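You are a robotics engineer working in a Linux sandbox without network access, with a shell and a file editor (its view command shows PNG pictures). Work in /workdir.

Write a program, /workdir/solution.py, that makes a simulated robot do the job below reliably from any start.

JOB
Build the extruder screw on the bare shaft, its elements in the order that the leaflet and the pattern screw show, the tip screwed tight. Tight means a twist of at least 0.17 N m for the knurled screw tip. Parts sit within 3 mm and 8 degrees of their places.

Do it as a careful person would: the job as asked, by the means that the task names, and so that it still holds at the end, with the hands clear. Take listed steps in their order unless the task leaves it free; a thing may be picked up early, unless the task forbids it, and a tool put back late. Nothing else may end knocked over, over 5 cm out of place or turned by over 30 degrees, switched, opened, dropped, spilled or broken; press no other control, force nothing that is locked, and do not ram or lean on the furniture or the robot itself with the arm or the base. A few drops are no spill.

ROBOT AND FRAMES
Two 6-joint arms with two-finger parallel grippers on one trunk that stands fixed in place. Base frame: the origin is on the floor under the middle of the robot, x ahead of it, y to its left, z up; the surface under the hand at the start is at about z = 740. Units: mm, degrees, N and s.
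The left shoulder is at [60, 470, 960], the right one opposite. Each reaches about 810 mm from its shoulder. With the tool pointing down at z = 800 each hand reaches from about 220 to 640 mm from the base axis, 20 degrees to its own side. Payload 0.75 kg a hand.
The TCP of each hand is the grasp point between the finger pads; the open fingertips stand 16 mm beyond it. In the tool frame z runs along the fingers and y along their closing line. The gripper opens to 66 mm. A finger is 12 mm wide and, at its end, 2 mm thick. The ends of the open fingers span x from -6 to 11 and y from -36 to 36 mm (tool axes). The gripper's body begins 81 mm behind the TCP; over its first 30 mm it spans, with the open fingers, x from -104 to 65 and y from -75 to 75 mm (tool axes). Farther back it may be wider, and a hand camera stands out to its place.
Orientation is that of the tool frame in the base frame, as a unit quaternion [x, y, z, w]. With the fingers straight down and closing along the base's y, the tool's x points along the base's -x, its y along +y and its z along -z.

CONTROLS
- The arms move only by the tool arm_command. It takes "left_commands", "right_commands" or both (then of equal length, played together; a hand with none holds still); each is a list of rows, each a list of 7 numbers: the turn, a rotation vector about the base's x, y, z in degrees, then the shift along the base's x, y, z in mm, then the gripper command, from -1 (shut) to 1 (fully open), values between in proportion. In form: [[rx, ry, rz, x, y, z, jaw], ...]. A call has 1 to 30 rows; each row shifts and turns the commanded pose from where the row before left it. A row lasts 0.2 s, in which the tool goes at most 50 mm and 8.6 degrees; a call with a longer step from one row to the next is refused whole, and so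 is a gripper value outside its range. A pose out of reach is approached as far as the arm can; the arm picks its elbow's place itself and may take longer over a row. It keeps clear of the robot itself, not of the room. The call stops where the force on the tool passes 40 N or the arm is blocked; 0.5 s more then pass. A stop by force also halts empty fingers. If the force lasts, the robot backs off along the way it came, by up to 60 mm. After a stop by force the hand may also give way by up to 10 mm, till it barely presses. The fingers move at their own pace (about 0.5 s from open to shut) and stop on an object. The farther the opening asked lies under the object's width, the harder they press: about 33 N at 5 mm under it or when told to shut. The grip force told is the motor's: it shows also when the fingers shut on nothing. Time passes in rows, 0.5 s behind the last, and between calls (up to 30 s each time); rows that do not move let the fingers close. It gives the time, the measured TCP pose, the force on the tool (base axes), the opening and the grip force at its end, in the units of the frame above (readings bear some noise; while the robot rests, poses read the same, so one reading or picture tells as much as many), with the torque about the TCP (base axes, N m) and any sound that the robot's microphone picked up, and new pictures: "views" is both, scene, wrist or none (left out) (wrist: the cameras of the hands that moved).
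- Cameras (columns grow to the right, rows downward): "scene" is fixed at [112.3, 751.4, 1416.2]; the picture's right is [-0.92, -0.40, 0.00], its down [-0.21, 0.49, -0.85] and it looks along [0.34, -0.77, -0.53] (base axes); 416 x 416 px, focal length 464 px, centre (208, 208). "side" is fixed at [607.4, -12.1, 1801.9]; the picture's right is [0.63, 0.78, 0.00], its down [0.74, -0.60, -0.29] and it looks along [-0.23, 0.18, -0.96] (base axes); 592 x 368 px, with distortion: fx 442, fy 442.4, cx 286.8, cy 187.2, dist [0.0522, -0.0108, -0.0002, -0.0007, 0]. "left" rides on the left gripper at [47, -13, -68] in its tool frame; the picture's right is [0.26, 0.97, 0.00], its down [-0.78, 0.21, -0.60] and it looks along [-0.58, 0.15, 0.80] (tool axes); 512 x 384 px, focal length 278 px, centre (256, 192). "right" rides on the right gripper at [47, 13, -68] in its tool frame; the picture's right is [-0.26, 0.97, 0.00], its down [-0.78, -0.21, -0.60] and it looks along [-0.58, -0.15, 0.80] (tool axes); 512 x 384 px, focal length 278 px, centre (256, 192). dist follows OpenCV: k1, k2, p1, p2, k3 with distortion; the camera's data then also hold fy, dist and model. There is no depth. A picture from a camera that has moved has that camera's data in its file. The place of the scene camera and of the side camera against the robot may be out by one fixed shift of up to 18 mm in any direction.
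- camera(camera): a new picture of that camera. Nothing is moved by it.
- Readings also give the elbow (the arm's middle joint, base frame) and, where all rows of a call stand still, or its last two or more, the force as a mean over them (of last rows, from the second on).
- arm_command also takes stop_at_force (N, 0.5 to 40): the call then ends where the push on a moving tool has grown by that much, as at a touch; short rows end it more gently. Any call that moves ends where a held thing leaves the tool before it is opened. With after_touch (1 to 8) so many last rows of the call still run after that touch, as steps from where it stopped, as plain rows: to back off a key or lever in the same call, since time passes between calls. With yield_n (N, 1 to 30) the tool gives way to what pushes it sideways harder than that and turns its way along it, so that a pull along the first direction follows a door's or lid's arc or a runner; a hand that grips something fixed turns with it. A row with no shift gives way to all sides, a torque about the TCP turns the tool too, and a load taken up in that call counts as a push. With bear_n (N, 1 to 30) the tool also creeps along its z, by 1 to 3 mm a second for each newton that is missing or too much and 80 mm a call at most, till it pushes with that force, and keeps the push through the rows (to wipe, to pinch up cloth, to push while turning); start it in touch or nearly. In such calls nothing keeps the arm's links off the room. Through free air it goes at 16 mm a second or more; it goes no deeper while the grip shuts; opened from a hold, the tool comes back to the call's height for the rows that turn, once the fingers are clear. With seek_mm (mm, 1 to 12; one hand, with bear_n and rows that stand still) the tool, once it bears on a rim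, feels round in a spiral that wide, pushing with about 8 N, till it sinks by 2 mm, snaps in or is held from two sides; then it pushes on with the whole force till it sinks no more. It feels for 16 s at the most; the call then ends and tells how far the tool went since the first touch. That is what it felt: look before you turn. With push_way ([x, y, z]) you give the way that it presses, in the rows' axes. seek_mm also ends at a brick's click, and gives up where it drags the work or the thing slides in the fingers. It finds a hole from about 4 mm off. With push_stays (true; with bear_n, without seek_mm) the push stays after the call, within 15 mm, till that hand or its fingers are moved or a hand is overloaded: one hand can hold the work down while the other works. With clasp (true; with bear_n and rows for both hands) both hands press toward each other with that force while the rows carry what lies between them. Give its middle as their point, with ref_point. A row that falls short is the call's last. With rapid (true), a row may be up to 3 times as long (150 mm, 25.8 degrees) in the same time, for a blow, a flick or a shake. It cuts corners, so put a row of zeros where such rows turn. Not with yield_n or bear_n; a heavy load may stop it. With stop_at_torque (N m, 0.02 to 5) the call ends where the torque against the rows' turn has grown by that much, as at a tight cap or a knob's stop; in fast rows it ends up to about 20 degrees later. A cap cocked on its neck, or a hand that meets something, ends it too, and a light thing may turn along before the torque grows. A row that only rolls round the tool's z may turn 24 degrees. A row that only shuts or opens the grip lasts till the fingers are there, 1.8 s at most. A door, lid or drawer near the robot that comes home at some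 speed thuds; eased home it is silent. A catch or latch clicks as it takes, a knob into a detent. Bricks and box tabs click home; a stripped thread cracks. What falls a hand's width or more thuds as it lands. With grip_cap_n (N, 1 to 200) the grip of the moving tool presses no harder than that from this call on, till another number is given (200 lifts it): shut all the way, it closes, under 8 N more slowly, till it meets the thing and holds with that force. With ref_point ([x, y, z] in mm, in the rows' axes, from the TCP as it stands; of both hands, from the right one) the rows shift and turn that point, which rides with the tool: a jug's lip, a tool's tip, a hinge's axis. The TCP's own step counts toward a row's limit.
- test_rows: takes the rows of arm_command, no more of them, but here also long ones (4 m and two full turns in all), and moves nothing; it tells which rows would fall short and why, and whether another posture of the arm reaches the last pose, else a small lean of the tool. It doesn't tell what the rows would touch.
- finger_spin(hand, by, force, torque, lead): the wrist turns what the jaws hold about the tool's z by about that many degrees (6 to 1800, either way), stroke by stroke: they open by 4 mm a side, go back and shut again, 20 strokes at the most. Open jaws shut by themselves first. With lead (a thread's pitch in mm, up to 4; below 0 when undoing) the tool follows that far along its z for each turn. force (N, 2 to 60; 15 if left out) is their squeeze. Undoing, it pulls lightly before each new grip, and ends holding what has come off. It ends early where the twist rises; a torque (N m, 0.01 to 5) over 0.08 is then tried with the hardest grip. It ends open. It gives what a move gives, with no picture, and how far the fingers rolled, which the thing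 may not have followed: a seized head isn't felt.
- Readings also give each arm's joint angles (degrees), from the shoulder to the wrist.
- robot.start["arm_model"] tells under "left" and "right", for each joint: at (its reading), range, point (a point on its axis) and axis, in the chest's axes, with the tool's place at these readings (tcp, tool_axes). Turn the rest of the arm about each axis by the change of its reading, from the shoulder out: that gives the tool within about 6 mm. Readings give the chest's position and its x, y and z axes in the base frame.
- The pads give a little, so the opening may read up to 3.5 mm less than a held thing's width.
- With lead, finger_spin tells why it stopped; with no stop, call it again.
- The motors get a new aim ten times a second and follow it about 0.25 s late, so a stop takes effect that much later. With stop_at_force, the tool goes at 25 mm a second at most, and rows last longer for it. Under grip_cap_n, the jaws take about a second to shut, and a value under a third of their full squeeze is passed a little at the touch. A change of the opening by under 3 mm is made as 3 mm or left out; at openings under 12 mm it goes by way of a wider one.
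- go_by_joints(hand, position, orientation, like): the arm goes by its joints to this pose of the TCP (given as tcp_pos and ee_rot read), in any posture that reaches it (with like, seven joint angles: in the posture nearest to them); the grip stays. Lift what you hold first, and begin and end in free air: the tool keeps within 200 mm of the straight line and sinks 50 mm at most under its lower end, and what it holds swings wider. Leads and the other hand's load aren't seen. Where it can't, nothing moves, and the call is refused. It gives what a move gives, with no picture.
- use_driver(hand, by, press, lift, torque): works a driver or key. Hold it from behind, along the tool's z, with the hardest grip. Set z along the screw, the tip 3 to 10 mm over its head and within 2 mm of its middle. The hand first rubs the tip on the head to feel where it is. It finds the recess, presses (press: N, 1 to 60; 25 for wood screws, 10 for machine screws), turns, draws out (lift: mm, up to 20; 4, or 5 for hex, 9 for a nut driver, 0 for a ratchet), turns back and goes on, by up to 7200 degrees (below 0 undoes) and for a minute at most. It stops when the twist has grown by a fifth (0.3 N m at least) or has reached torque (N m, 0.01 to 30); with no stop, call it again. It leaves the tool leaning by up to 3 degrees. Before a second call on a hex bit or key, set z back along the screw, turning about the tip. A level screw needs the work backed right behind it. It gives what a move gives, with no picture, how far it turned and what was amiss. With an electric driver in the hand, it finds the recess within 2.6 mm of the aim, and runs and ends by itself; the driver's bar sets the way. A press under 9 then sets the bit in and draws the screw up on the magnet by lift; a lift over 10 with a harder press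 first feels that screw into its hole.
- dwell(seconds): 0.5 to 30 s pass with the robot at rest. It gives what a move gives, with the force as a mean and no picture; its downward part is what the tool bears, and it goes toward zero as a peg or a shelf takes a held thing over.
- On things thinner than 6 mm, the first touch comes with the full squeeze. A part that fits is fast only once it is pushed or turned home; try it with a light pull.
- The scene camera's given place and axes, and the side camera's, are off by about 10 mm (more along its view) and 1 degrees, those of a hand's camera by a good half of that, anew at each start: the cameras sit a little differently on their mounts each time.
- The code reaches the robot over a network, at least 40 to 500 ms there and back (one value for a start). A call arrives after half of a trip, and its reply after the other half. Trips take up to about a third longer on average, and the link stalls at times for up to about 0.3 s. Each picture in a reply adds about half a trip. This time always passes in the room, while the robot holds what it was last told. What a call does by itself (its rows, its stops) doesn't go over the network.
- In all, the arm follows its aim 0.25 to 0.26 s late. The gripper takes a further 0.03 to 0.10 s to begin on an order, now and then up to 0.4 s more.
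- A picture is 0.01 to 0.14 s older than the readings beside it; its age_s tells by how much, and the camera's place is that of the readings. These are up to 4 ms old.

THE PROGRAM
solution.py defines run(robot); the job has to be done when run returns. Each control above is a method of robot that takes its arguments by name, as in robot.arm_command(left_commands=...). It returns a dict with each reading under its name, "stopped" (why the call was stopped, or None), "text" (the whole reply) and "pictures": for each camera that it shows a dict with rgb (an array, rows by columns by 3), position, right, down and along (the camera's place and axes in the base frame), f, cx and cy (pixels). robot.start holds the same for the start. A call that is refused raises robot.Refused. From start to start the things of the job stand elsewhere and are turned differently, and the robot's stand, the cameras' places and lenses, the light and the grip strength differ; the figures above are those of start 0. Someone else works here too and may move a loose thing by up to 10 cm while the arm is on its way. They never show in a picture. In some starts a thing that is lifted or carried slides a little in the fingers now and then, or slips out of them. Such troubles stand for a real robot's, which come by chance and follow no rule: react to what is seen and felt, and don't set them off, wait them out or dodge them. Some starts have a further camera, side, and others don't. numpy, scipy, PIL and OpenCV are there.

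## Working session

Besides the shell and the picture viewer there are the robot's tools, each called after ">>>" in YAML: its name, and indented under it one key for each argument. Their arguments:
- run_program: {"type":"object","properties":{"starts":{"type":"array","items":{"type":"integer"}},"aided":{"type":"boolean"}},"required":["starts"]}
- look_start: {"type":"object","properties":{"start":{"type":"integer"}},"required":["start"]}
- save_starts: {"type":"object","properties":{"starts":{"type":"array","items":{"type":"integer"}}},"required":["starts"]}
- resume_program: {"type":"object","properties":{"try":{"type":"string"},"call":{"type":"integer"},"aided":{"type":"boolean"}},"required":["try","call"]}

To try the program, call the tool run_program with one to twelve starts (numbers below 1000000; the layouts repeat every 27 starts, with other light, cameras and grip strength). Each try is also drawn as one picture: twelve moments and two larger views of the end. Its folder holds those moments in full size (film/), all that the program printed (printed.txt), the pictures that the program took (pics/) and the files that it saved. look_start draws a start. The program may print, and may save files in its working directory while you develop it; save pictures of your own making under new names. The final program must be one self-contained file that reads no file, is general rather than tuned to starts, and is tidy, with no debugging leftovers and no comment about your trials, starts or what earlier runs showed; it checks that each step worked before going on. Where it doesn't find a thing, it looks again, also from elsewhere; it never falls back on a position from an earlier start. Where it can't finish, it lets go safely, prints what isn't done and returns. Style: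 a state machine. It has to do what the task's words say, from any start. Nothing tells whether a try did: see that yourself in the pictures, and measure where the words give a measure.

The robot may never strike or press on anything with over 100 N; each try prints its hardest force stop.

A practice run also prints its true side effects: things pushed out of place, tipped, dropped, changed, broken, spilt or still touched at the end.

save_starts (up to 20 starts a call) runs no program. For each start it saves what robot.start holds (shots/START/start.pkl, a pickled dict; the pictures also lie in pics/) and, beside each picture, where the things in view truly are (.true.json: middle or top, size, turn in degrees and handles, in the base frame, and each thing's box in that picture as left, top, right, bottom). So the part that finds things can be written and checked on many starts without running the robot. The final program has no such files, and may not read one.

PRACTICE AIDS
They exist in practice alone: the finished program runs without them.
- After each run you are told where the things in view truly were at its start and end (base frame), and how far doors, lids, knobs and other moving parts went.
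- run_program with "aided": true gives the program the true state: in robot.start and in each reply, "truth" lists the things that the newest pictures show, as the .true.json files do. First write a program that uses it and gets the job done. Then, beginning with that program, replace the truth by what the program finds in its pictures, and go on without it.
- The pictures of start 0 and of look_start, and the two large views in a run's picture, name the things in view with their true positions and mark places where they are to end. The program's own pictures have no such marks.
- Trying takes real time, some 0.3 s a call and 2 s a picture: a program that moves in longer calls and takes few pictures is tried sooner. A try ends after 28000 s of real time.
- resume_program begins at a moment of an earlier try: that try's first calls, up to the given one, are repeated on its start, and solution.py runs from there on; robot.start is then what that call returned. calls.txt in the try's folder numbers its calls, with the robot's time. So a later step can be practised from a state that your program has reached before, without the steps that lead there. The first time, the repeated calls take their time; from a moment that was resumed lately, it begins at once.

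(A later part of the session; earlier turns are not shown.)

```bash
cd /workdir && wc -l src/*.py && cat build.sh py tmp/r.sh
```

```text
  152 src/a_geometry.py
   80 src/b_room.py
  229 src/c_arm.py
  112 src/d_view.py
   38 src/dev.py
   58 src/e_fingers.py
  206 src/f_shapes.py
   98 src/g_atlas.py
   53 src/h_station.py
  116 src/i_parts.py
  308 src/k_bench.py
  178 src/m_plan.py
   66 src/n_hand.py
   62 src/o_turn.py
  239 src/z_job.py
 1995 total
#!/bin/bash
# ./build.sh tmp/x.py : dev build ; ./build.sh : final build (note() lines are dropped)
cd /workdir; if [ -n "$1" ]; then cat src/[a-z]_*.py src/dev.py $1 > solution.py; else cat src/[a-z]_*.py | grep -v '^ *note(' > solution.py; fi; python -m py_compile solution.py
#!/bin/bash
cd /workdir; rm -f tmp/m.png; OMP_NUM_THREADS=1 OPENBLAS_NUM_THREADS=1 PYTHONPATH=/workdir:$PYTHONPATH python "$@"
#!/bin/bash
# tmp/r.sh RUN N : build a job that resumes from a checkpoint
cat > /workdir/tmp/x.py <<EE
def run(robot):
    robot = Recorder(robot)
    job, state = restore('/workdir/runs/$1/states/$2.z', robot)
    try: job.run(state)
    finally: robot.save()
EE
/workdir/build.sh tmp/x.py
```

```bash
cd /workdir && cat src/a_geometry.py src/b_room.py src/c_arm.py
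```

```text
"""Build the extruder screw on the bare shaft and screw its tip tight.

Both hand cameras survey the bench and calibrate the arms on what they see. Each part is then looked
at closely, picked up, measured in the fingers and threaded on the shaft; the tip is turned home in
strokes until the wrist feels the twist. Lengths are in mm, angles in degrees.
"""
import heapq

import cv2
import numpy as np
from scipy.spatial.transform import Rotation

ORDER = ("feed", "feed", "metering", "kneading", "kneading", "reverse", "feed", "metering", "mixer", "metering",
         "metering")
SEARCH_RADIUS = 480.0
TABLE = 740.0
COLLAR_TOP = TABLE + 24
SHAFT_TOP = TABLE + 226
STUD_TOP = TABLE + 236
UP = np.array([0.0, 0.0, 1.0])
RAD = np.pi / 180


class Trouble(Exception):
    """A step did not work; the state machine decides how to go on."""


class NoView(Trouble):
    """No hand camera can be brought to see a place."""


# ---------------------------------------------------------------- geometry

def norm(v):
    return np.linalg.norm(v, axis=-1)


def unit(v):
    return v / np.maximum(norm(v), 1e-12)[..., None]


def wrap(angle, period=360):
    return (angle + period / 2) % period - period / 2


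def turn(vector):
    return Rotation.from_rotvec(np.array(vector, float) * RAD).as_matrix()


def turn_of(matrix):
    return Rotation.from_matrix(matrix).as_rotvec() / RAD


def about(axis, angle):
    """Rotation matrices about a coordinate axis, for any array of angles."""
    angle = np.asarray(angle, float) * RAD
    i, j = (axis + 1) % 3, (axis + 2) % 3
    matrix = np.zeros(angle.shape + (3, 3))
    matrix[..., axis, axis] = 1
    matrix[..., i, i] = matrix[..., j, j] = np.cos(angle)
    matrix[..., j, i] = np.sin(angle)
    matrix[..., i, j] = -np.sin(angle)
    return matrix


def ry(angle):
    return about(1, angle)


def rz(angle):
    return about(2, angle)


def transposed(matrix):
    return np.swapaxes(matrix, -1, -2)


def apply(matrix, vector):
    return (matrix @ np.asarray(vector, float)[..., None])[..., 0]


def heading(vector):
    return np.arctan2(vector[..., 1], vector[..., 0]) / RAD


def straightened(axes, direction):
    """The axes, turned as little as may be to have their z along a direction."""
    normal = np.cross(axes[:, 2], unit(direction))
    return turn(unit(normal) * np.arctan2(norm(normal), axes[:, 2] @ unit(direction)) / RAD) @ axes


def hand_attitude(azimuth, lean):
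    """The fingers point down, leaning toward the azimuth; a positive lean lowers the camera's side."""
    return rz(azimuth) @ ry(180 - np.asarray(lean, float))


class Linkage:
    """Closed-form kinematics of one arm, with waist and rolls counted anticlockwise."""

    LOW = np.array([-120.0, -90, 28, -105, 14, -166])
    HIGH = np.array([120.0, 65, 165, 105, 119, 166])

    def __init__(self, model, chest):
        moving = [0, 1, 3, 4, 5, 6]
        points = np.array(model["point"])[moving] + chest
        way = np.sign(model["axis"][0][2])
        self.signs = np.array([way, 1, 1, way, 1, way])
        at = np.array(model["at"])[moving] * self.signs
        self.shoulder = points[1]
        self.upper = (rz(at[0]) @ ry(at[1])).T @ (points[2] - points[1]) * [1, 0, 1]
        self.fore = norm(points[4] - points[2])
        self.hand = norm(np.array(model["tcp"]) + chest - points[4])

    def links(self, q):
        """Elbow, wrist and the frames of waist, forearm, wrist and tool."""
        waist = rz(q[..., 0])
        fore = waist @ ry(q[..., 1] + q[..., 2])
        roll = fore @ rz(q[..., 3])
        tool = roll @ ry(q[..., 4]) @ rz(q[..., 5])
        elbow = self.shoulder + waist @ ry(q[..., 1]) @ self.upper
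        return elbow, elbow + self.fore * fore[..., 2], waist, fore, roll, tool

    def pose(self, q):
        _, wrist, _, _, _, tool = self.links(q)
        return tool, wrist + self.hand * tool[..., 2]

    def axes(self, q):
        """Direction of each joint's axis and a point on it."""
        elbow, wrist, waist, fore, roll, tool = self.links(q)
        return (np.array([UP, waist[:, 1], waist[:, 1], fore[:, 2], roll[:, 1], tool[:, 2]]),
                np.array([self.shoulder, self.shoulder, elbow, wrist, wrist, wrist]))

    def joints(self, tool, tcp):
        """Elbow-up joint angles; a pose out of reach gives a stretched elbow."""
        reach = tcp - self.hand * tool[..., 2] - self.shoulder
        far, upper = norm(reach), norm(self.upper)
        rise = np.arcsin(reach[..., 2] / far) / RAD

        def corner(near, opposite):
            return np.arccos(np.clip((near ** 2 + far ** 2 - opposite ** 2) / (2 * near * far), -1, 1)) / RAD

        waist = heading(reach)
        shoulder = np.arctan2(self.upper[2], self.upper[0]) / RAD - rise - corner(upper, self.fore)
        pitch = 90 - rise + corner(self.fore, upper)
        rest = transposed(rz(waist) @ ry(pitch)) @ tool
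        return np.stack([waist, shoulder, pitch - shoulder, heading(rest[..., 2]),
                         np.arccos(np.clip(rest[..., 2, 2], -1, 1)) / RAD,
                         np.arctan2(rest[..., 2, 1], -rest[..., 2, 0]) / RAD], -1)

    def slack(self, q):
        """Degrees left to the nearest working limit of a joint."""
        return np.minimum(q - self.LOW, self.HIGH - q).min(-1)


# ---------------------------------------------------------------- what stands in the way

SLAB_FRONT, SLAB_TOP = 170.0, 834.0


def hand_boxes(side, gap):
    """Centres and half sizes of boxes round a hand, in its tool frame; the fingertips come last."""
    camera = sorted([-2 * side, -31 * side])
    boxes = [(-28, 22, -78, 78, -102, -72), (22, 66, *camera, -104, -64), (-120, -30, -26, 26, -144, -96),
             (-36, 36, -36, 36, -190, -100)]
    for x0, x1, thick, z0, z1 in ((-33, 25, 28, -72, -32), (-24, 21, 22, -32, -15), (-14, 15, 14, -15, 2),
                                  (-7, 8, 6, 2, 16)):
        boxes += [(x0, x1, gap / 2, gap / 2 + thick, z0, z1), (x0, x1, -gap / 2 - thick, -gap / 2, z0, z1)]
    spans = np.array(boxes, float).reshape(-1, 3, 2)
    return spans.mean(2), (spans[..., 1] - spans[..., 0]) / 2


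def arm_balls(linkage, q):
    """Centres and radii of balls along the upper arm and the forearm."""
    elbow, wrist = linkage.links(q)[:2]
    upper = [linkage.shoulder + (elbow - linkage.shoulder) * t for t in (0.4, 0.7, 1.0)]
    fore = [elbow + (wrist - elbow) * t for t in np.linspace(0.16, 1, 7)]
    return np.stack(upper + fore, -2), np.array([50.0] * 3 + [40.0] * 6 + [45.0])


def column(xy, bottom, top, radius):
    heights = np.linspace(bottom, top, int((top - bottom) / 14) + 2)
    return [(xy[0], xy[1], z, radius) for z in heights]


class Room:
    """Balls and convex blocks that an arm has to keep clear of, besides the bench and the base slab.

    Farther than SEARCH_RADIUS from the middle nothing has been looked at, so the hand stays high there.
    """

    CORNERS = np.array([(x, y, z) for x in (-1, 1) for y in (-1, 1) for z in (-1, 1)], float)

    def __init__(self, balls=(), blocks=(), middle=None):
        self.balls = np.array(balls, float).reshape(-1, 4)
        self.blocks, self.middle = list(blocks), middle

    def to_blocks(self, points):
        ahead, above = points[..., 0] - SLAB_FRONT, points[..., 2] - SLAB_TOP
        gaps = np.hypot(np.maximum(ahead, 0), np.maximum(above, 0)) + np.minimum(np.maximum(ahead, above), 0)
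        for normals, offsets in self.blocks:
            gaps = np.minimum(gaps, (points @ normals.T - offsets).max(-1))
        if self.middle is not None:
            inside = SEARCH_RADIUS + 60 - norm(points[..., :2] - self.middle[:2])
            gaps = np.minimum(gaps, np.maximum(inside, points[..., 2] - TABLE - 165))
        return gaps

    def clearance(self, linkage, side, q, gap, load=None, working=False, floor=TABLE):
        """Least distance to anything for each posture; working fingertips may come down to the bench."""
        q = np.reshape(q, (-1, 6))
        if len(q) > 400:
            return np.concatenate([self.clearance(linkage, side, q[i:i + 400], gap, load, working, floor)
                                   for i in range(0, len(q), 400)])
        tool, tcp = linkage.pose(q)
        centres, halves = hand_boxes(side, gap)
        if load is not None and not working:
            centres, halves = np.vstack([centres, load]), np.vstack([halves, [15, 13, 15]])
        corners = centres[:, None] + halves[:, None] * self.CORNERS
        rail = (corners[0, [0, 1, 4, 5]] + corners[0, [2, 3, 6, 7]]) / 2
        points = np.vstack([rail, corners.reshape(-1, 3)]) @ transposed(tool) + tcp[:, None]
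        low = points[:, :-32] if working else points
        least = np.minimum(low[..., 2].min(1) - floor, self.to_blocks(points).min(1))
        joints, radii = arm_balls(linkage, q)
        least = np.minimum(least, (np.minimum(self.to_blocks(joints), joints[..., 2] - floor) - radii).min(1))
        if len(self.balls):
            apart = norm(joints[:, :, None] - self.balls[:, :3]) - radii[:, None] - self.balls[:, 3]
            least = np.minimum(least, apart.min((1, 2)))
            local = (self.balls[:, :3] - tcp[:, None]) @ tool
            i, j = np.nonzero(norm(local - [0, 0, -90]) < 190 + self.balls[:, 3])
            out = np.abs(local[i, j, None] - centres) - halves
            gaps = norm(np.maximum(out, 0)) + np.minimum(out.max(-1), 0)
            np.minimum.at(least, i, gaps.min(1) - self.balls[j, 3])
        return np.minimum(least, 60)


# ---------------------------------------------------------------- one arm

def nominal_mount(side):
    right, down, along = [0.256 * side, 0.9667, 0], [-0.776, 0.2055 * side, -0.5965], [-0.5766, 0.1527 * side, 0.8027]
    return Rotation.from_matrix(np.array([right, down, along]).T).as_matrix(), np.array([47.2, -12.7 * side, -67.9])


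class Lag:
    """How far each joint rests from its aim: it droops, and friction holds it back. A Kalman filter learns both."""

    NOISE = np.array([0.08, 0.07, 0.08, 0.15, 0.15, 0.15])

    def __init__(self, linkage):
        self.linkage = linkage
        self.way = np.zeros(6)
        self.sizes = np.array([(0, 0.1), (0.9, 0.65), (0.6, 0.35), (0, 0.15), (0, 0.15), (0, 0.15)])
        self.doubt = np.tile(np.diag([0.3, 0.15]) ** 2, (6, 1, 1))

    def terms(self, read):
        elbow, wrist, waist, _, _, tool = self.linkage.links(read)
        middle = 0.3 * elbow + 0.55 * wrist + 60 * tool[:, 2] - 0.85 * self.linkage.shoulder
        loads = np.array([1, max(middle @ waist[:, 0] / 235, 0.3), 1, 1, 1, 1])
        return loads[:, None] * np.c_[np.ones(6), -self.way]

    def aim(self, before, after):
        """Where to aim the joints so that they go from one posture to another."""
        self.way = np.where(np.abs(after - before) > 0.02, np.sign(after - before), self.way)
        self.doubt += np.diag([1, 0.2]) ** 2 * (0.03 ** 2 + 0.0004 * np.abs(after - before).sum())
        return after - (self.terms(after) * self.sizes).sum(1)

    def learn(self, aim, read):
        terms = self.terms(read)
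        spread = apply(self.doubt, terms)
        gain = spread / ((terms * spread).sum(1) + self.NOISE ** 2)[:, None]
        self.sizes += gain * np.clip(read - aim - (terms * self.sizes).sum(1), -1, 1)[:, None]
        self.sizes = np.clip(self.sizes, [-1.5, 0], [2.5, 1.3])
        self.doubt -= gain[:, :, None] * spread[:, None]


class Arm:
    """Moves one soft arm. Postures are true joint angles: the readings plus the offsets found so far.

    The errors are the joints' offsets, the shoulder's shift, and the camera's turn and shift on its mount.
    """

    SPEED = np.array([4.0, 4, 4.5, 7, 6, 8])

    def __init__(self, robot, name):
        self.robot, self.name = robot, name
        self.side = 1 if name == "left" else -1
        self.nominal, self.linkage = (Linkage(robot.start["arm_model"][name], np.array(robot.start["chest position"]))
                                      for _ in range(2))
        self.errors = np.zeros(15)
        self.mount = nominal_mount(self.side)
        self.lag = Lag(self.nominal)
        self.jaw = 1.0
        self.load = None
        self.take_readings(robot.start)
        self.command = self.read_pose

    def take_readings(self, reply):
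        name = self.name
        self.reply = reply
        self.read_pose = (Rotation.from_quat(reply[name + "_ee_rot"]).as_matrix(),
                          np.array(reply[name + "_tcp_pos"], float))
        self.read = self.nominal.joints(*self.read_pose)
        self.gap = reply[name + "_finger_gap"]
        self.twist = reply[name + "_torque"][2]

    def true_of(self, read):
        return read + self.errors[:6]

    def read_of(self, q):
        return q - self.errors[:6]

    def correct(self, step):
        self.errors = self.errors + step
        self.linkage.shoulder = self.nominal.shoulder + self.errors[6:9]

    @property
    def q(self):
        return self.true_of(self.read)

    @property
    def pose(self):
        return self.linkage.pose(self.q)

    @property
    def tcp(self):
        return self.pose[1]

    @property
    def lens(self):
        """The camera's axes and place in the tool frame."""
        return turn(self.errors[-6:-3]) @ self.mount[0], self.mount[1] + self.errors[-3:]

    def camera(self, q):
        (tool, tcp), (axes, eye) = self.linkage.pose(q), self.lens
        return tool @ axes, tcp + tool @ eye

    def clearance(self, room, q, gap=None, working=False):
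        return room.clearance(self.linkage, self.side, q, self.gap if gap is None else gap, self.load, working)

    def leeway(self, room, q, gap, working=False):
        """The clearance, or nil for postures that the robot would take for touching its own base."""
        if not len(q):
            return np.zeros(0)
        own = Room().clearance(self.nominal, self.side, self.read_of(q), gap, floor=0)
        return self.clearance(room, q, gap, working) * (own > 6)

    def send(self, rows, **options):
        """Play rows and keep track of the commanded pose."""
        for first in range(0, len(rows), 30):
            part = [[float(v) for v in row] + [self.jaw] for row in rows[first:first + 30]]
            reply = self.robot.arm_command(**{self.name + "_commands": part}, views="none", **options)
            self.take_readings(reply)
            if reply["stopped"] or "short by" in reply["text"]:
                self.command = self.read_pose
                raise Trouble(f"{self.name} arm: {reply['stopped'] or 'a pose is out of reach'}")
            for row in part:
                self.command = turn(row[:3]) @ self.command[0], self.command[1] + row[3:6]

    def follow(self, path, start=None, learn=True, **options):
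        """Go through postures, aiming beyond each by the joints' droop and friction, and come to rest."""
        reads = self.read_of(np.vstack([self.q if start is None else start, path]))
        tool, tcp = self.command
        rows = []
        for before, after in zip(reads, reads[1:]):
            next_tool, next_tcp = self.nominal.pose(self.lag.aim(before, after))
            step = np.r_[turn_of(next_tool @ tool.T), next_tcp - tcp]
            count = int(max(norm(step[:3]) / 8.5, norm(step[3:]) / 49)) + 1
            rows += [step / count] * count
            tool, tcp = next_tool, next_tcp
        self.send(rows + [np.zeros(6)] * int(min(1.5 * np.abs(after - before).max(), 5)), **options)
        if learn:
            self.lag.learn(self.nominal.joints(*self.command), self.read)

    def sweep(self, goals):
        """Go from posture to posture along straight lines of the joints, easing in and out."""
        path, q = [], self.q
        for goal in goals:
            count = int(1.3 * np.abs((goal - q) / self.SPEED).max()) + 2
            share = np.linspace(0, 1, count + 1)[1:, None]
            path += list(q + (goal - q) * (share + 3 * share ** 2 - 2 * share ** 3) / 2)
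            q = goal
        self.follow(path)

    def line(self, tool, tcp, step=20.0):
        """Postures along the straight way of the tool to a pose."""
        now, here = self.pose
        spin = turn_of(tool @ now.T)
        count = int(max(norm(tcp - here) / step, norm(spin) / 5)) + 1
        share = np.linspace(0, 1, count + 1)[1:, None]
        return self.linkage.joints(turn(spin * share) @ now, here + (tcp - here) * share)

    def glide(self, tool, tcp, step=20.0, learn=True):
        self.follow(self.line(tool, tcp, step), learn=learn)

    def settle(self, tool, tcp, within, tries=4, step=20.0):
        """Glide to a pose and correct until the readings are close to it; the jerky wrist rests meanwhile."""
        self.glide(tool, tcp, step)
        for _ in range(tries - 1):
            note("  settle", self.tcp - tcp, turn_of(self.pose[0] @ tool.T))
            if norm(turn_of(self.pose[0] @ tool.T)) > 1.2:
                self.glide(tool, tcp, step)
            elif norm(self.tcp - tcp) > within:
                spins, pivots = self.linkage.axes(self.q)
                moves = np.cross(spins, self.tcp - pivots)[:3] * RAD
                change = np.linalg.solve(moves @ moves.T + np.eye(3) / 2, moves @ (tcp - self.tcp))
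                self.follow([self.q + np.r_[change, 0, 0, 0]])
            else:
                break

    def travel(self, room, goal):
        self.sweep(find_way(self, room, self.q, goal))

    def set_jaws(self, gap, **options):
        self.jaw = float(np.clip(gap / 33 - 1, -1, 1))
        self.send([np.zeros(6)], **options)

    def synchronise(self):
        """Give the robot an absolute pose, so that the commanded one is known."""
        tool, tcp = self.nominal.pose(self.lag.aim(self.read, self.read))
        reply = self.robot.go_by_joints(hand=self.name, position=tcp.tolist(),
                                        orientation=Rotation.from_matrix(tool).as_quat().tolist(),
                                        like=self.reply[self.name + "_joint angles"])
        self.command = tool, tcp
        self.take_readings(reply)


def find_way(arm, room, start, goal, margin=24.0):
    """Postures that lead to the goal clear of the room, from a lazily checked road map."""
    linkage = arm.linkage
    ends = np.array([start, goal])
    end_tcps, end_gaps = linkage.pose(ends)[1], arm.clearance(room, ends)

    def free(a, b):
        q = np.linspace(a, b, int(np.abs((b - a) / [1, 1, 1, 3, 2, 4]).max()) + 2)
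        away = norm(linkage.pose(q)[1][:, None] - end_tcps)
        needed = np.minimum((end_gaps - 3 + 0.15 * away).min(1), margin)
        return (arm.clearance(room, q) >= needed).all()

    if free(start, goal):
        return [goal]
    chance = np.random.default_rng(0)
    for count in (60, 200, 500):
        share = np.clip(chance.uniform(-0.4, 1.4, (count, 1)) + chance.normal(0, 0.15, (count, 6)), 0, 1)
        nodes = start + (goal - start) * share
        nodes += chance.uniform(0, 1, (count, 1)) * chance.normal([0, -22, 0, 0, 8, 0], [9, 12, 16, 12, 18, 25], (count, 6))
        nodes = nodes[linkage.slack(nodes) > 0]
        nodes = np.vstack([ends, nodes[arm.clearance(room, nodes) > margin]])
        costs = norm((nodes[:, None] - nodes) / Arm.SPEED) + 3
        queue, parent = [(costs[0, 1], 0.0, 0, 0)], {}
        while queue:
            _, spent, node, before = heapq.heappop(queue)
            if node in parent or (node and not free(nodes[before], nodes[node])):
                continue
            parent[node] = before
            if node == 1:
                way = [1]
                while parent[way[-1]]:
                    way.append(parent[way[-1]])
                return list(nodes[way[::-1]])
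            for other in {1, *np.argsort(costs[node])[:30].tolist()} - parent.keys():
                cost = spent + costs[node, other]
                heapq.heappush(queue, (cost + costs[other, 1], cost, other, node))
    raise Trouble(f"{arm.name} arm: no clear way")
```

```bash
cd /workdir && cat src/m_plan.py src/n_hand.py src/o_turn.py
```

```text
# ---------------------------------------------------------------- choosing arm and grasp

LEANS = [-45, -35, -25, -15, 0, 15, 25, 35, 45, 55]
AZIMUTHS = np.arange(0, 360, 10)
PAD = np.array([1.0, 0, 9])
OPEN_GAP = 44
LET_GO_LEVEL = SHAFT_TOP - 26
SCREWING_LEVEL = SHAFT_TOP + 12.5
# Grasps of a lying part with the palm over its nose: lean and azimuth from the nose, then the lean that stands it up.
RIGHTING = ((-35, 0, 55), (45, 180, -45))


def way_in(tool):
    """The hand comes to a grasp halfway between straight down and along its fingers."""
    return unit(tool[..., 2] - UP)


def pad_rise(tool):
    """How high the pads' middle has to be over a level for the fingertips to stay 3 mm above it."""
    return 3 + 7 * np.abs(tool[..., 2, 2:]) + 6.5 * np.abs(tool[..., 2, :1])


def over(tool, xy, level):
    """The TCP that has the pads round an upright axis and the fingertips just above a level."""
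    return np.r_[xy[:2], level] + pad_rise(tool) * UP - tool @ PAD


def beside_stud(tool, stud):
    """The TCP from which the camera sees the stud next to a held part."""
    along, across = tool @ [-0.53, 0, 0.85], tool @ [0.85, 0, 0.53]
    deeper = np.maximum(24 + 30 * across[..., 2:], 0) / np.maximum(-along[..., 2:], 0.1)
    return stud - 30 * across - deeper * along - tool @ PAD


def strain(arm, room, tools, stages):
    """How awkward each attitude is at some places of the TCP; infinite where it can't be held."""
    q = np.array([arm.linkage.joints(tools, tcp) for tcp in stages])
    slack = arm.linkage.slack(q).min(0)
    good = slack > 2
    leeway = np.min([arm.leeway(room, stage[good], OPEN_GAP, working=True) for stage in q], axis=0)
    cost = np.full(slack.shape, np.inf)
    cost[good] = np.where(leeway > 3, 8 / slack[good] + 8 / np.maximum(leeway, 3), np.inf)
    return cost + 3 * (1 + tools[..., 2, 2])


def attitudes(yaw):
    return hand_attitude(yaw + AZIMUTHS[None], np.array(LEANS)[:, None])


def least(costs):
    return costs.min(), np.unravel_index(costs.argmin(), costs.shape)


class Move:
    """One arm takes a part and brings it, with the hand in a given attitude, to the shaft or to a place."""

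    def __init__(self, cost, arm, part, grasp, attitude, place=None):
        self.cost, self.arm, self.part, self.attitude, self.place = cost, arm, part, attitude, place
        self.lean, self.azimuth = LEANS[grasp[0]], AZIMUTHS[grasp[1]]

    def grasp(self, axes, place):
        """The tool's pose for the part in this pose."""
        tool = hand_attitude(yaw_of(axes) + self.azimuth, self.lean)
        height = HEIGHTS[self.part.kind]
        if not lies(axes):
            return tool, over(tool, place, place[2] - height / 2)
        palm_side = 1 if self.part.kind == "tip" else np.clip(-1.8 * tool[:, 2] @ axes[:, 2], -1, 1)
        return tool, place + palm_side * (12.5 - height / 2) * axes[:, 2] - tool @ PAD


class Planner:
    """Rates grasps, as tables by lean and by azimuth from the part's yaw, and picks the easiest next move."""

    RELAY = 5.0

    def __init__(self, bench):
        self.bench = bench
        self.bore_yaw = heading(bench.shaft.axes[:, 1])
        self.at_shaft = {arm: self.shaft_strain(arm) for arm in bench.arms}

    def shaft_strain(self, arm):
        tools, stud = attitudes(self.bore_yaw), self.bench.stud
        stages = [beside_stud(tools, stud) + 10 * UP, over(tools, stud, STUD_TOP + 10), over(tools, stud, LET_GO_LEVEL)]
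        return strain(arm, self.bench.room(self.bench.shaft), tools, stages)

    def bench_strain(self, arm, part, place, yaw):
        tools = attitudes(yaw)
        tcp = over(tools, place, TABLE)
        return strain(arm, self.bench.room(part), tools, [tcp, tcp - 55 * way_in(tools), tcp + 40 * UP])

    def grasp_strain(self, arm, part):
        costs = self.bench_strain(arm, part, part.place, yaw_of(part.axes))
        if lies(part.axes):
            costs[:, AZIMUTHS % 180 != 0] = np.inf
        return costs + 0.5 * (arm is not self.bench.busy)

    @staticmethod
    def righting_grasps(kind):
        return [((LEANS.index(lean), (azimuth + flip) % 360 // 10), upright) for lean, azimuth, upright in RIGHTING
                for flip in ((0,) if kind == "tip" else (0, 180))]

    def threading(self, arm, kind, lying):
        """For each grasp, the least strain at the shaft and the hand's attitude for it."""
        costs, tools = self.at_shaft[arm], attitudes(self.bore_yaw)
        rows, columns = np.indices(costs.shape)
        if kind == "tip":
            costs = np.maximum(costs, np.roll(costs, 1, 1))
            columns = costs.argmin(1)[rows]
        else:
            columns = np.where(costs <= np.roll(costs, 18, 1), columns, (columns + 18) % 36)
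        costs, tools = costs[rows, columns], tools[rows, columns]
        if not lying:
            return costs, tools
        laid, laid_tools = np.full(costs.shape, np.inf), tools.copy()
        for grasp, upright in self.righting_grasps(kind) if kind == "tip" else ():
            laid[grasp], laid_tools[grasp] = costs[LEANS.index(upright), 0], tools[LEANS.index(upright), 0]
        return laid, laid_tools

    def onward(self, tables, kind, lying):
        """For each yaw of a part at a place with these tables, the least strain from there on."""
        best = np.full(36, np.inf)
        for arm, table in tables.items():
            costs = self.threading(arm, kind, lying)[0]
            for grasp, _ in self.righting_grasps(kind) if lying else ():
                costs[grasp] = min(costs[grasp], 2 * self.RELAY)
            best = np.minimum(best, [(np.roll(table, -yaw, 1) + costs).min() for yaw in range(36)])
        return best

    def relays(self, part, grasps):
        """Moves that set a part down elsewhere, turned, or stood up."""
        lying, tools = lies(part.axes), attitudes(0)
        for place in self.bench.free_places(part):
            tables = {arm: self.bench_strain(arm, part, place, 0) for arm in self.bench.arms}
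            onward = self.onward(tables, part.kind, lying) + self.RELAY
            standing = self.onward(tables, part.kind, False).clip(0, 2 * self.RELAY).mean() + self.RELAY
            for arm, table in tables.items():
                cost, (yaw, *grasp) = least(np.array([grasps[arm] + np.roll(table, -yaw, 1) + onward[yaw]
                                                      for yaw in range(36)]))
                yield Move(cost, arm, part, grasp, tools[grasp[0], (grasp[1] + yaw) % 36], place)
                for grasp, upright in self.righting_grasps(part.kind) if lying else ():
                    row = LEANS.index(upright - 10 * np.sign(upright))
                    cost = grasps[arm][grasp] + table[row].min() + standing
                    yield Move(cost, arm, part, grasp, tools[row, table[row].argmin()], place)

    def next_move(self, parts):
        """The easiest move that gets one of these parts on the shaft, or nearer to that."""
        moves, grasps = [], {}
        for part in parts:
            grasps[part] = {arm: self.grasp_strain(arm, part) for arm in self.bench.arms}
            for arm, table in grasps[part].items():
                costs, tools = self.threading(arm, part.kind, lies(part.axes))
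                cost, grasp = least(table + costs)
                moves.append(Move(cost, arm, part, grasp, tools[grasp]))
        if min(move.cost for move in moves) > 2 * self.RELAY:
            moves += [move for part in parts for move in self.relays(part, grasps[part])]
        move = min(moves, key=lambda move: move.cost)
        if move.cost == np.inf:
            raise Trouble(f"no way to bring the {move.part.kind} to the shaft")
        return move

    def strokes(self):
        """The arm, the lean and the range of azimuths for the longest easy stroke round the tip."""
        options, stud = [], self.bench.stud
        tools, room = attitudes(0), self.bench.room(self.bench.shaft)
        tcp = np.r_[stud[:2], SCREWING_LEVEL] - tools @ PAD
        for arm in self.bench.arms:
            costs = strain(arm, room, tools, [tcp, tcp - 40 * way_in(tools)])
            for lean in (35, 45, 55):
                for steps in range(3, 10):
                    worst = np.max([np.roll(costs[LEANS.index(lean)], step) for step in range(steps + 1)], axis=0)
                    options.append((worst.min() - 0.5 * steps + abs(lean - 45) / 10, arm, lean,
                                    AZIMUTHS[worst.argmin()], 10 * steps))
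        cost, *stroke = min(options, key=lambda option: option[0])
        if cost == np.inf:
            raise Trouble("no arm can turn the tip")
        return stroke


# ---------------------------------------------------------------- a part in the fingers

class Grip:
    """A part that an arm holds, with its pose in the tool frame."""

    def __init__(self, arm, kind, axes, place):
        self.arm, self.kind = arm, kind
        self.keep(axes, place)

    def keep(self, axes, place):
        """Take a pose in the base frame, less what the flat pads don't allow."""
        tool, tcp = self.arm.pose
        axes, place = tool.T @ axes, (place - tcp) @ tool
        self.axes = straightened(axes, axes[:, 2] * [1, 0, 1])
        self.place = self.arm.load = place * [1, 0, 1]

    @property
    def pose(self):
        tool, tcp = self.arm.pose
        return tool @ self.axes, tcp + tool @ self.place

    @property
    def foot(self):
        """The middle of the part's underside."""
        axes, place = self.pose
        return place - HEIGHTS[self.kind] / 2 * axes[:, 2]

    @property
    def holds(self):
        return self.arm.jaw < 0 and 19 < self.arm.gap < 28

    def tool_for(self, axes, foot):
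        """The tool's pose that gives the part this attitude and underside."""
        tool = axes @ self.axes.T
        return tool, foot + HEIGHTS[self.kind] / 2 * axes[:, 2] - tool @ self.place

    def depth(self, tool):
        """How far the part reaches below the TCP when the tool has this attitude."""
        rise = abs((tool @ self.axes)[2, 2])
        return HEIGHTS[self.kind] / 2 * rise + 12.3 * np.sqrt(max(1 - rise ** 2, 0)) - (tool @ self.place)[2]

    def measure(self, view):
        """Find the part between the fingers, also where it has slid to, and hide it from other fits."""
        (axes, place), closing, shape = self.pose, self.arm.pose[0][:, 1], SHAPES[self.kind]
        frame = np.array([np.cross(closing, axes[:, 2]), closing, axes[:, 2]]).T
        spread = [0.5, 1.5, 4, 1.0, 0.4, 1.0]
        fit = Fit(view, shape, axes, place).refine(spread, frame=frame)
        slid = sorted((Fit(view, shape, turn(frame @ [0, tilt, spin]) @ axes, place).search(7, level=False)
                       for tilt in range(-24, 25, 8) for spin in ((0,) if self.kind == "tip" else (-12, 0, 12))),
                      key=lambda other: -other.score)
        for other in slid[:5]:
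            other.place -= closing * ((other.place - place) @ closing)
            other.refine([0.5, 4, 5, 3, 0.4, 3], (4, 3, 2.5, 2, 1.5, 1.5), frame)
        best = max(slid[:5], key=lambda other: other.score)
        note("grip", self.kind, round(fit.score, 2), round(best.score, 2), round(fit.seen, 2), (fit.place - place) @ frame, turn_of(fit.axes @ axes.T) @ frame, (best.place - place) @ frame, turn_of(best.axes @ axes.T) @ frame)
        if best.score > fit.score + 0.06:
            fit = best
        if fit.score > 0.25:
            self.keep(fit.axes, fit.place)
        axes, place = self.pose
        half = HEIGHTS[self.kind] / 2 + 0.5
        hide_hull(view.open, view, post_points((0, 0), -half, half, 14) @ axes.T + place)
        view.maps = None
        return fit.score > 0.25


# ---------------------------------------------------------------- turning the tip

class Turner:
    """Turns the tip in strokes of a leaning hand and feels the twist beyond the joints' own friction."""

    STEP = 10

    def __init__(self, bench, arm, lean, first, span):
        self.bench, self.arm, self.lean = bench, arm, lean
        self.azimuths = first - np.arange(0, span + 1, self.STEP)
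        self.pad = np.r_[bench.stud[:2], SCREWING_LEVEL]
        self.friction = None

    def pose(self, azimuth, back=0):
        tool = hand_attitude(azimuth, self.lean)
        return tool, self.pad - tool @ PAD - back * way_in(tool)

    def swing(self, start, end):
        path = self.arm.linkage.joints(*self.pose(np.linspace(start, end, int(abs(end - start) / 6) + 2)))
        self.arm.follow(path[1:], path[0], learn=False)

    def twist(self):
        """The torque about the shaft, anticlockwise."""
        reply, name = self.arm.reply, self.arm.name
        lever = (self.arm.tcp - self.pad) / 1000
        return reply[name + "_torque"][2] + np.cross(lever, reply[name + "_wrist_force"])[2]

    def approach(self):
        """Bring the open fingers round the tip, and make a stroke with them to learn the friction."""
        arm = self.arm
        arm.set_jaws(OPEN_GAP)
        self.bench.travel(arm, arm.linkage.joints(*self.pose(self.azimuths[0], 40)))
        arm.settle(*self.pose(self.azimuths[0]), 1.0, 3, step=10)
        self.friction = []
        for start, end in zip(self.azimuths, self.azimuths[1:]):
            self.swing(start, end)
            self.friction.append(self.twist())
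            note("idle", end, arm.tcp - self.pose(end)[1], round(self.twist(), 2), arm.twist)
        self.swing(self.azimuths[-1], self.azimuths[0])

    def stroke(self):
        """Grip, turn clockwise until the stroke ends or the tip won't go on, let go; gives the greatest twist."""
        arm, twists = self.arm, []
        arm.settle(*self.pose(self.azimuths[0]), 1.0, 3, step=10)
        note("begin", arm.tcp - self.pose(self.azimuths[0])[1])
        arm.set_jaws(0)
        if not 20 < arm.gap < 26:
            raise Trouble("the tip is not between the fingers")
        for start, end, friction in zip(self.azimuths, self.azimuths[1:], self.friction):
            self.swing(start, end)
            twists.append(self.twist() - friction)
            if twists[-1] > 0.3 or sum(twist > 0.12 for twist in twists) > 4:
                break
        note("stroke", arm.gap, np.array(twists), arm.tcp - self.pose(end)[1], truly(self.bench.robot, "tip"))
        arm.set_jaws(OPEN_GAP)
        self.swing(end, self.azimuths[0])
        return max(twists)

    def leave(self):
        self.arm.glide(*self.pose(self.azimuths[0], 40))
```

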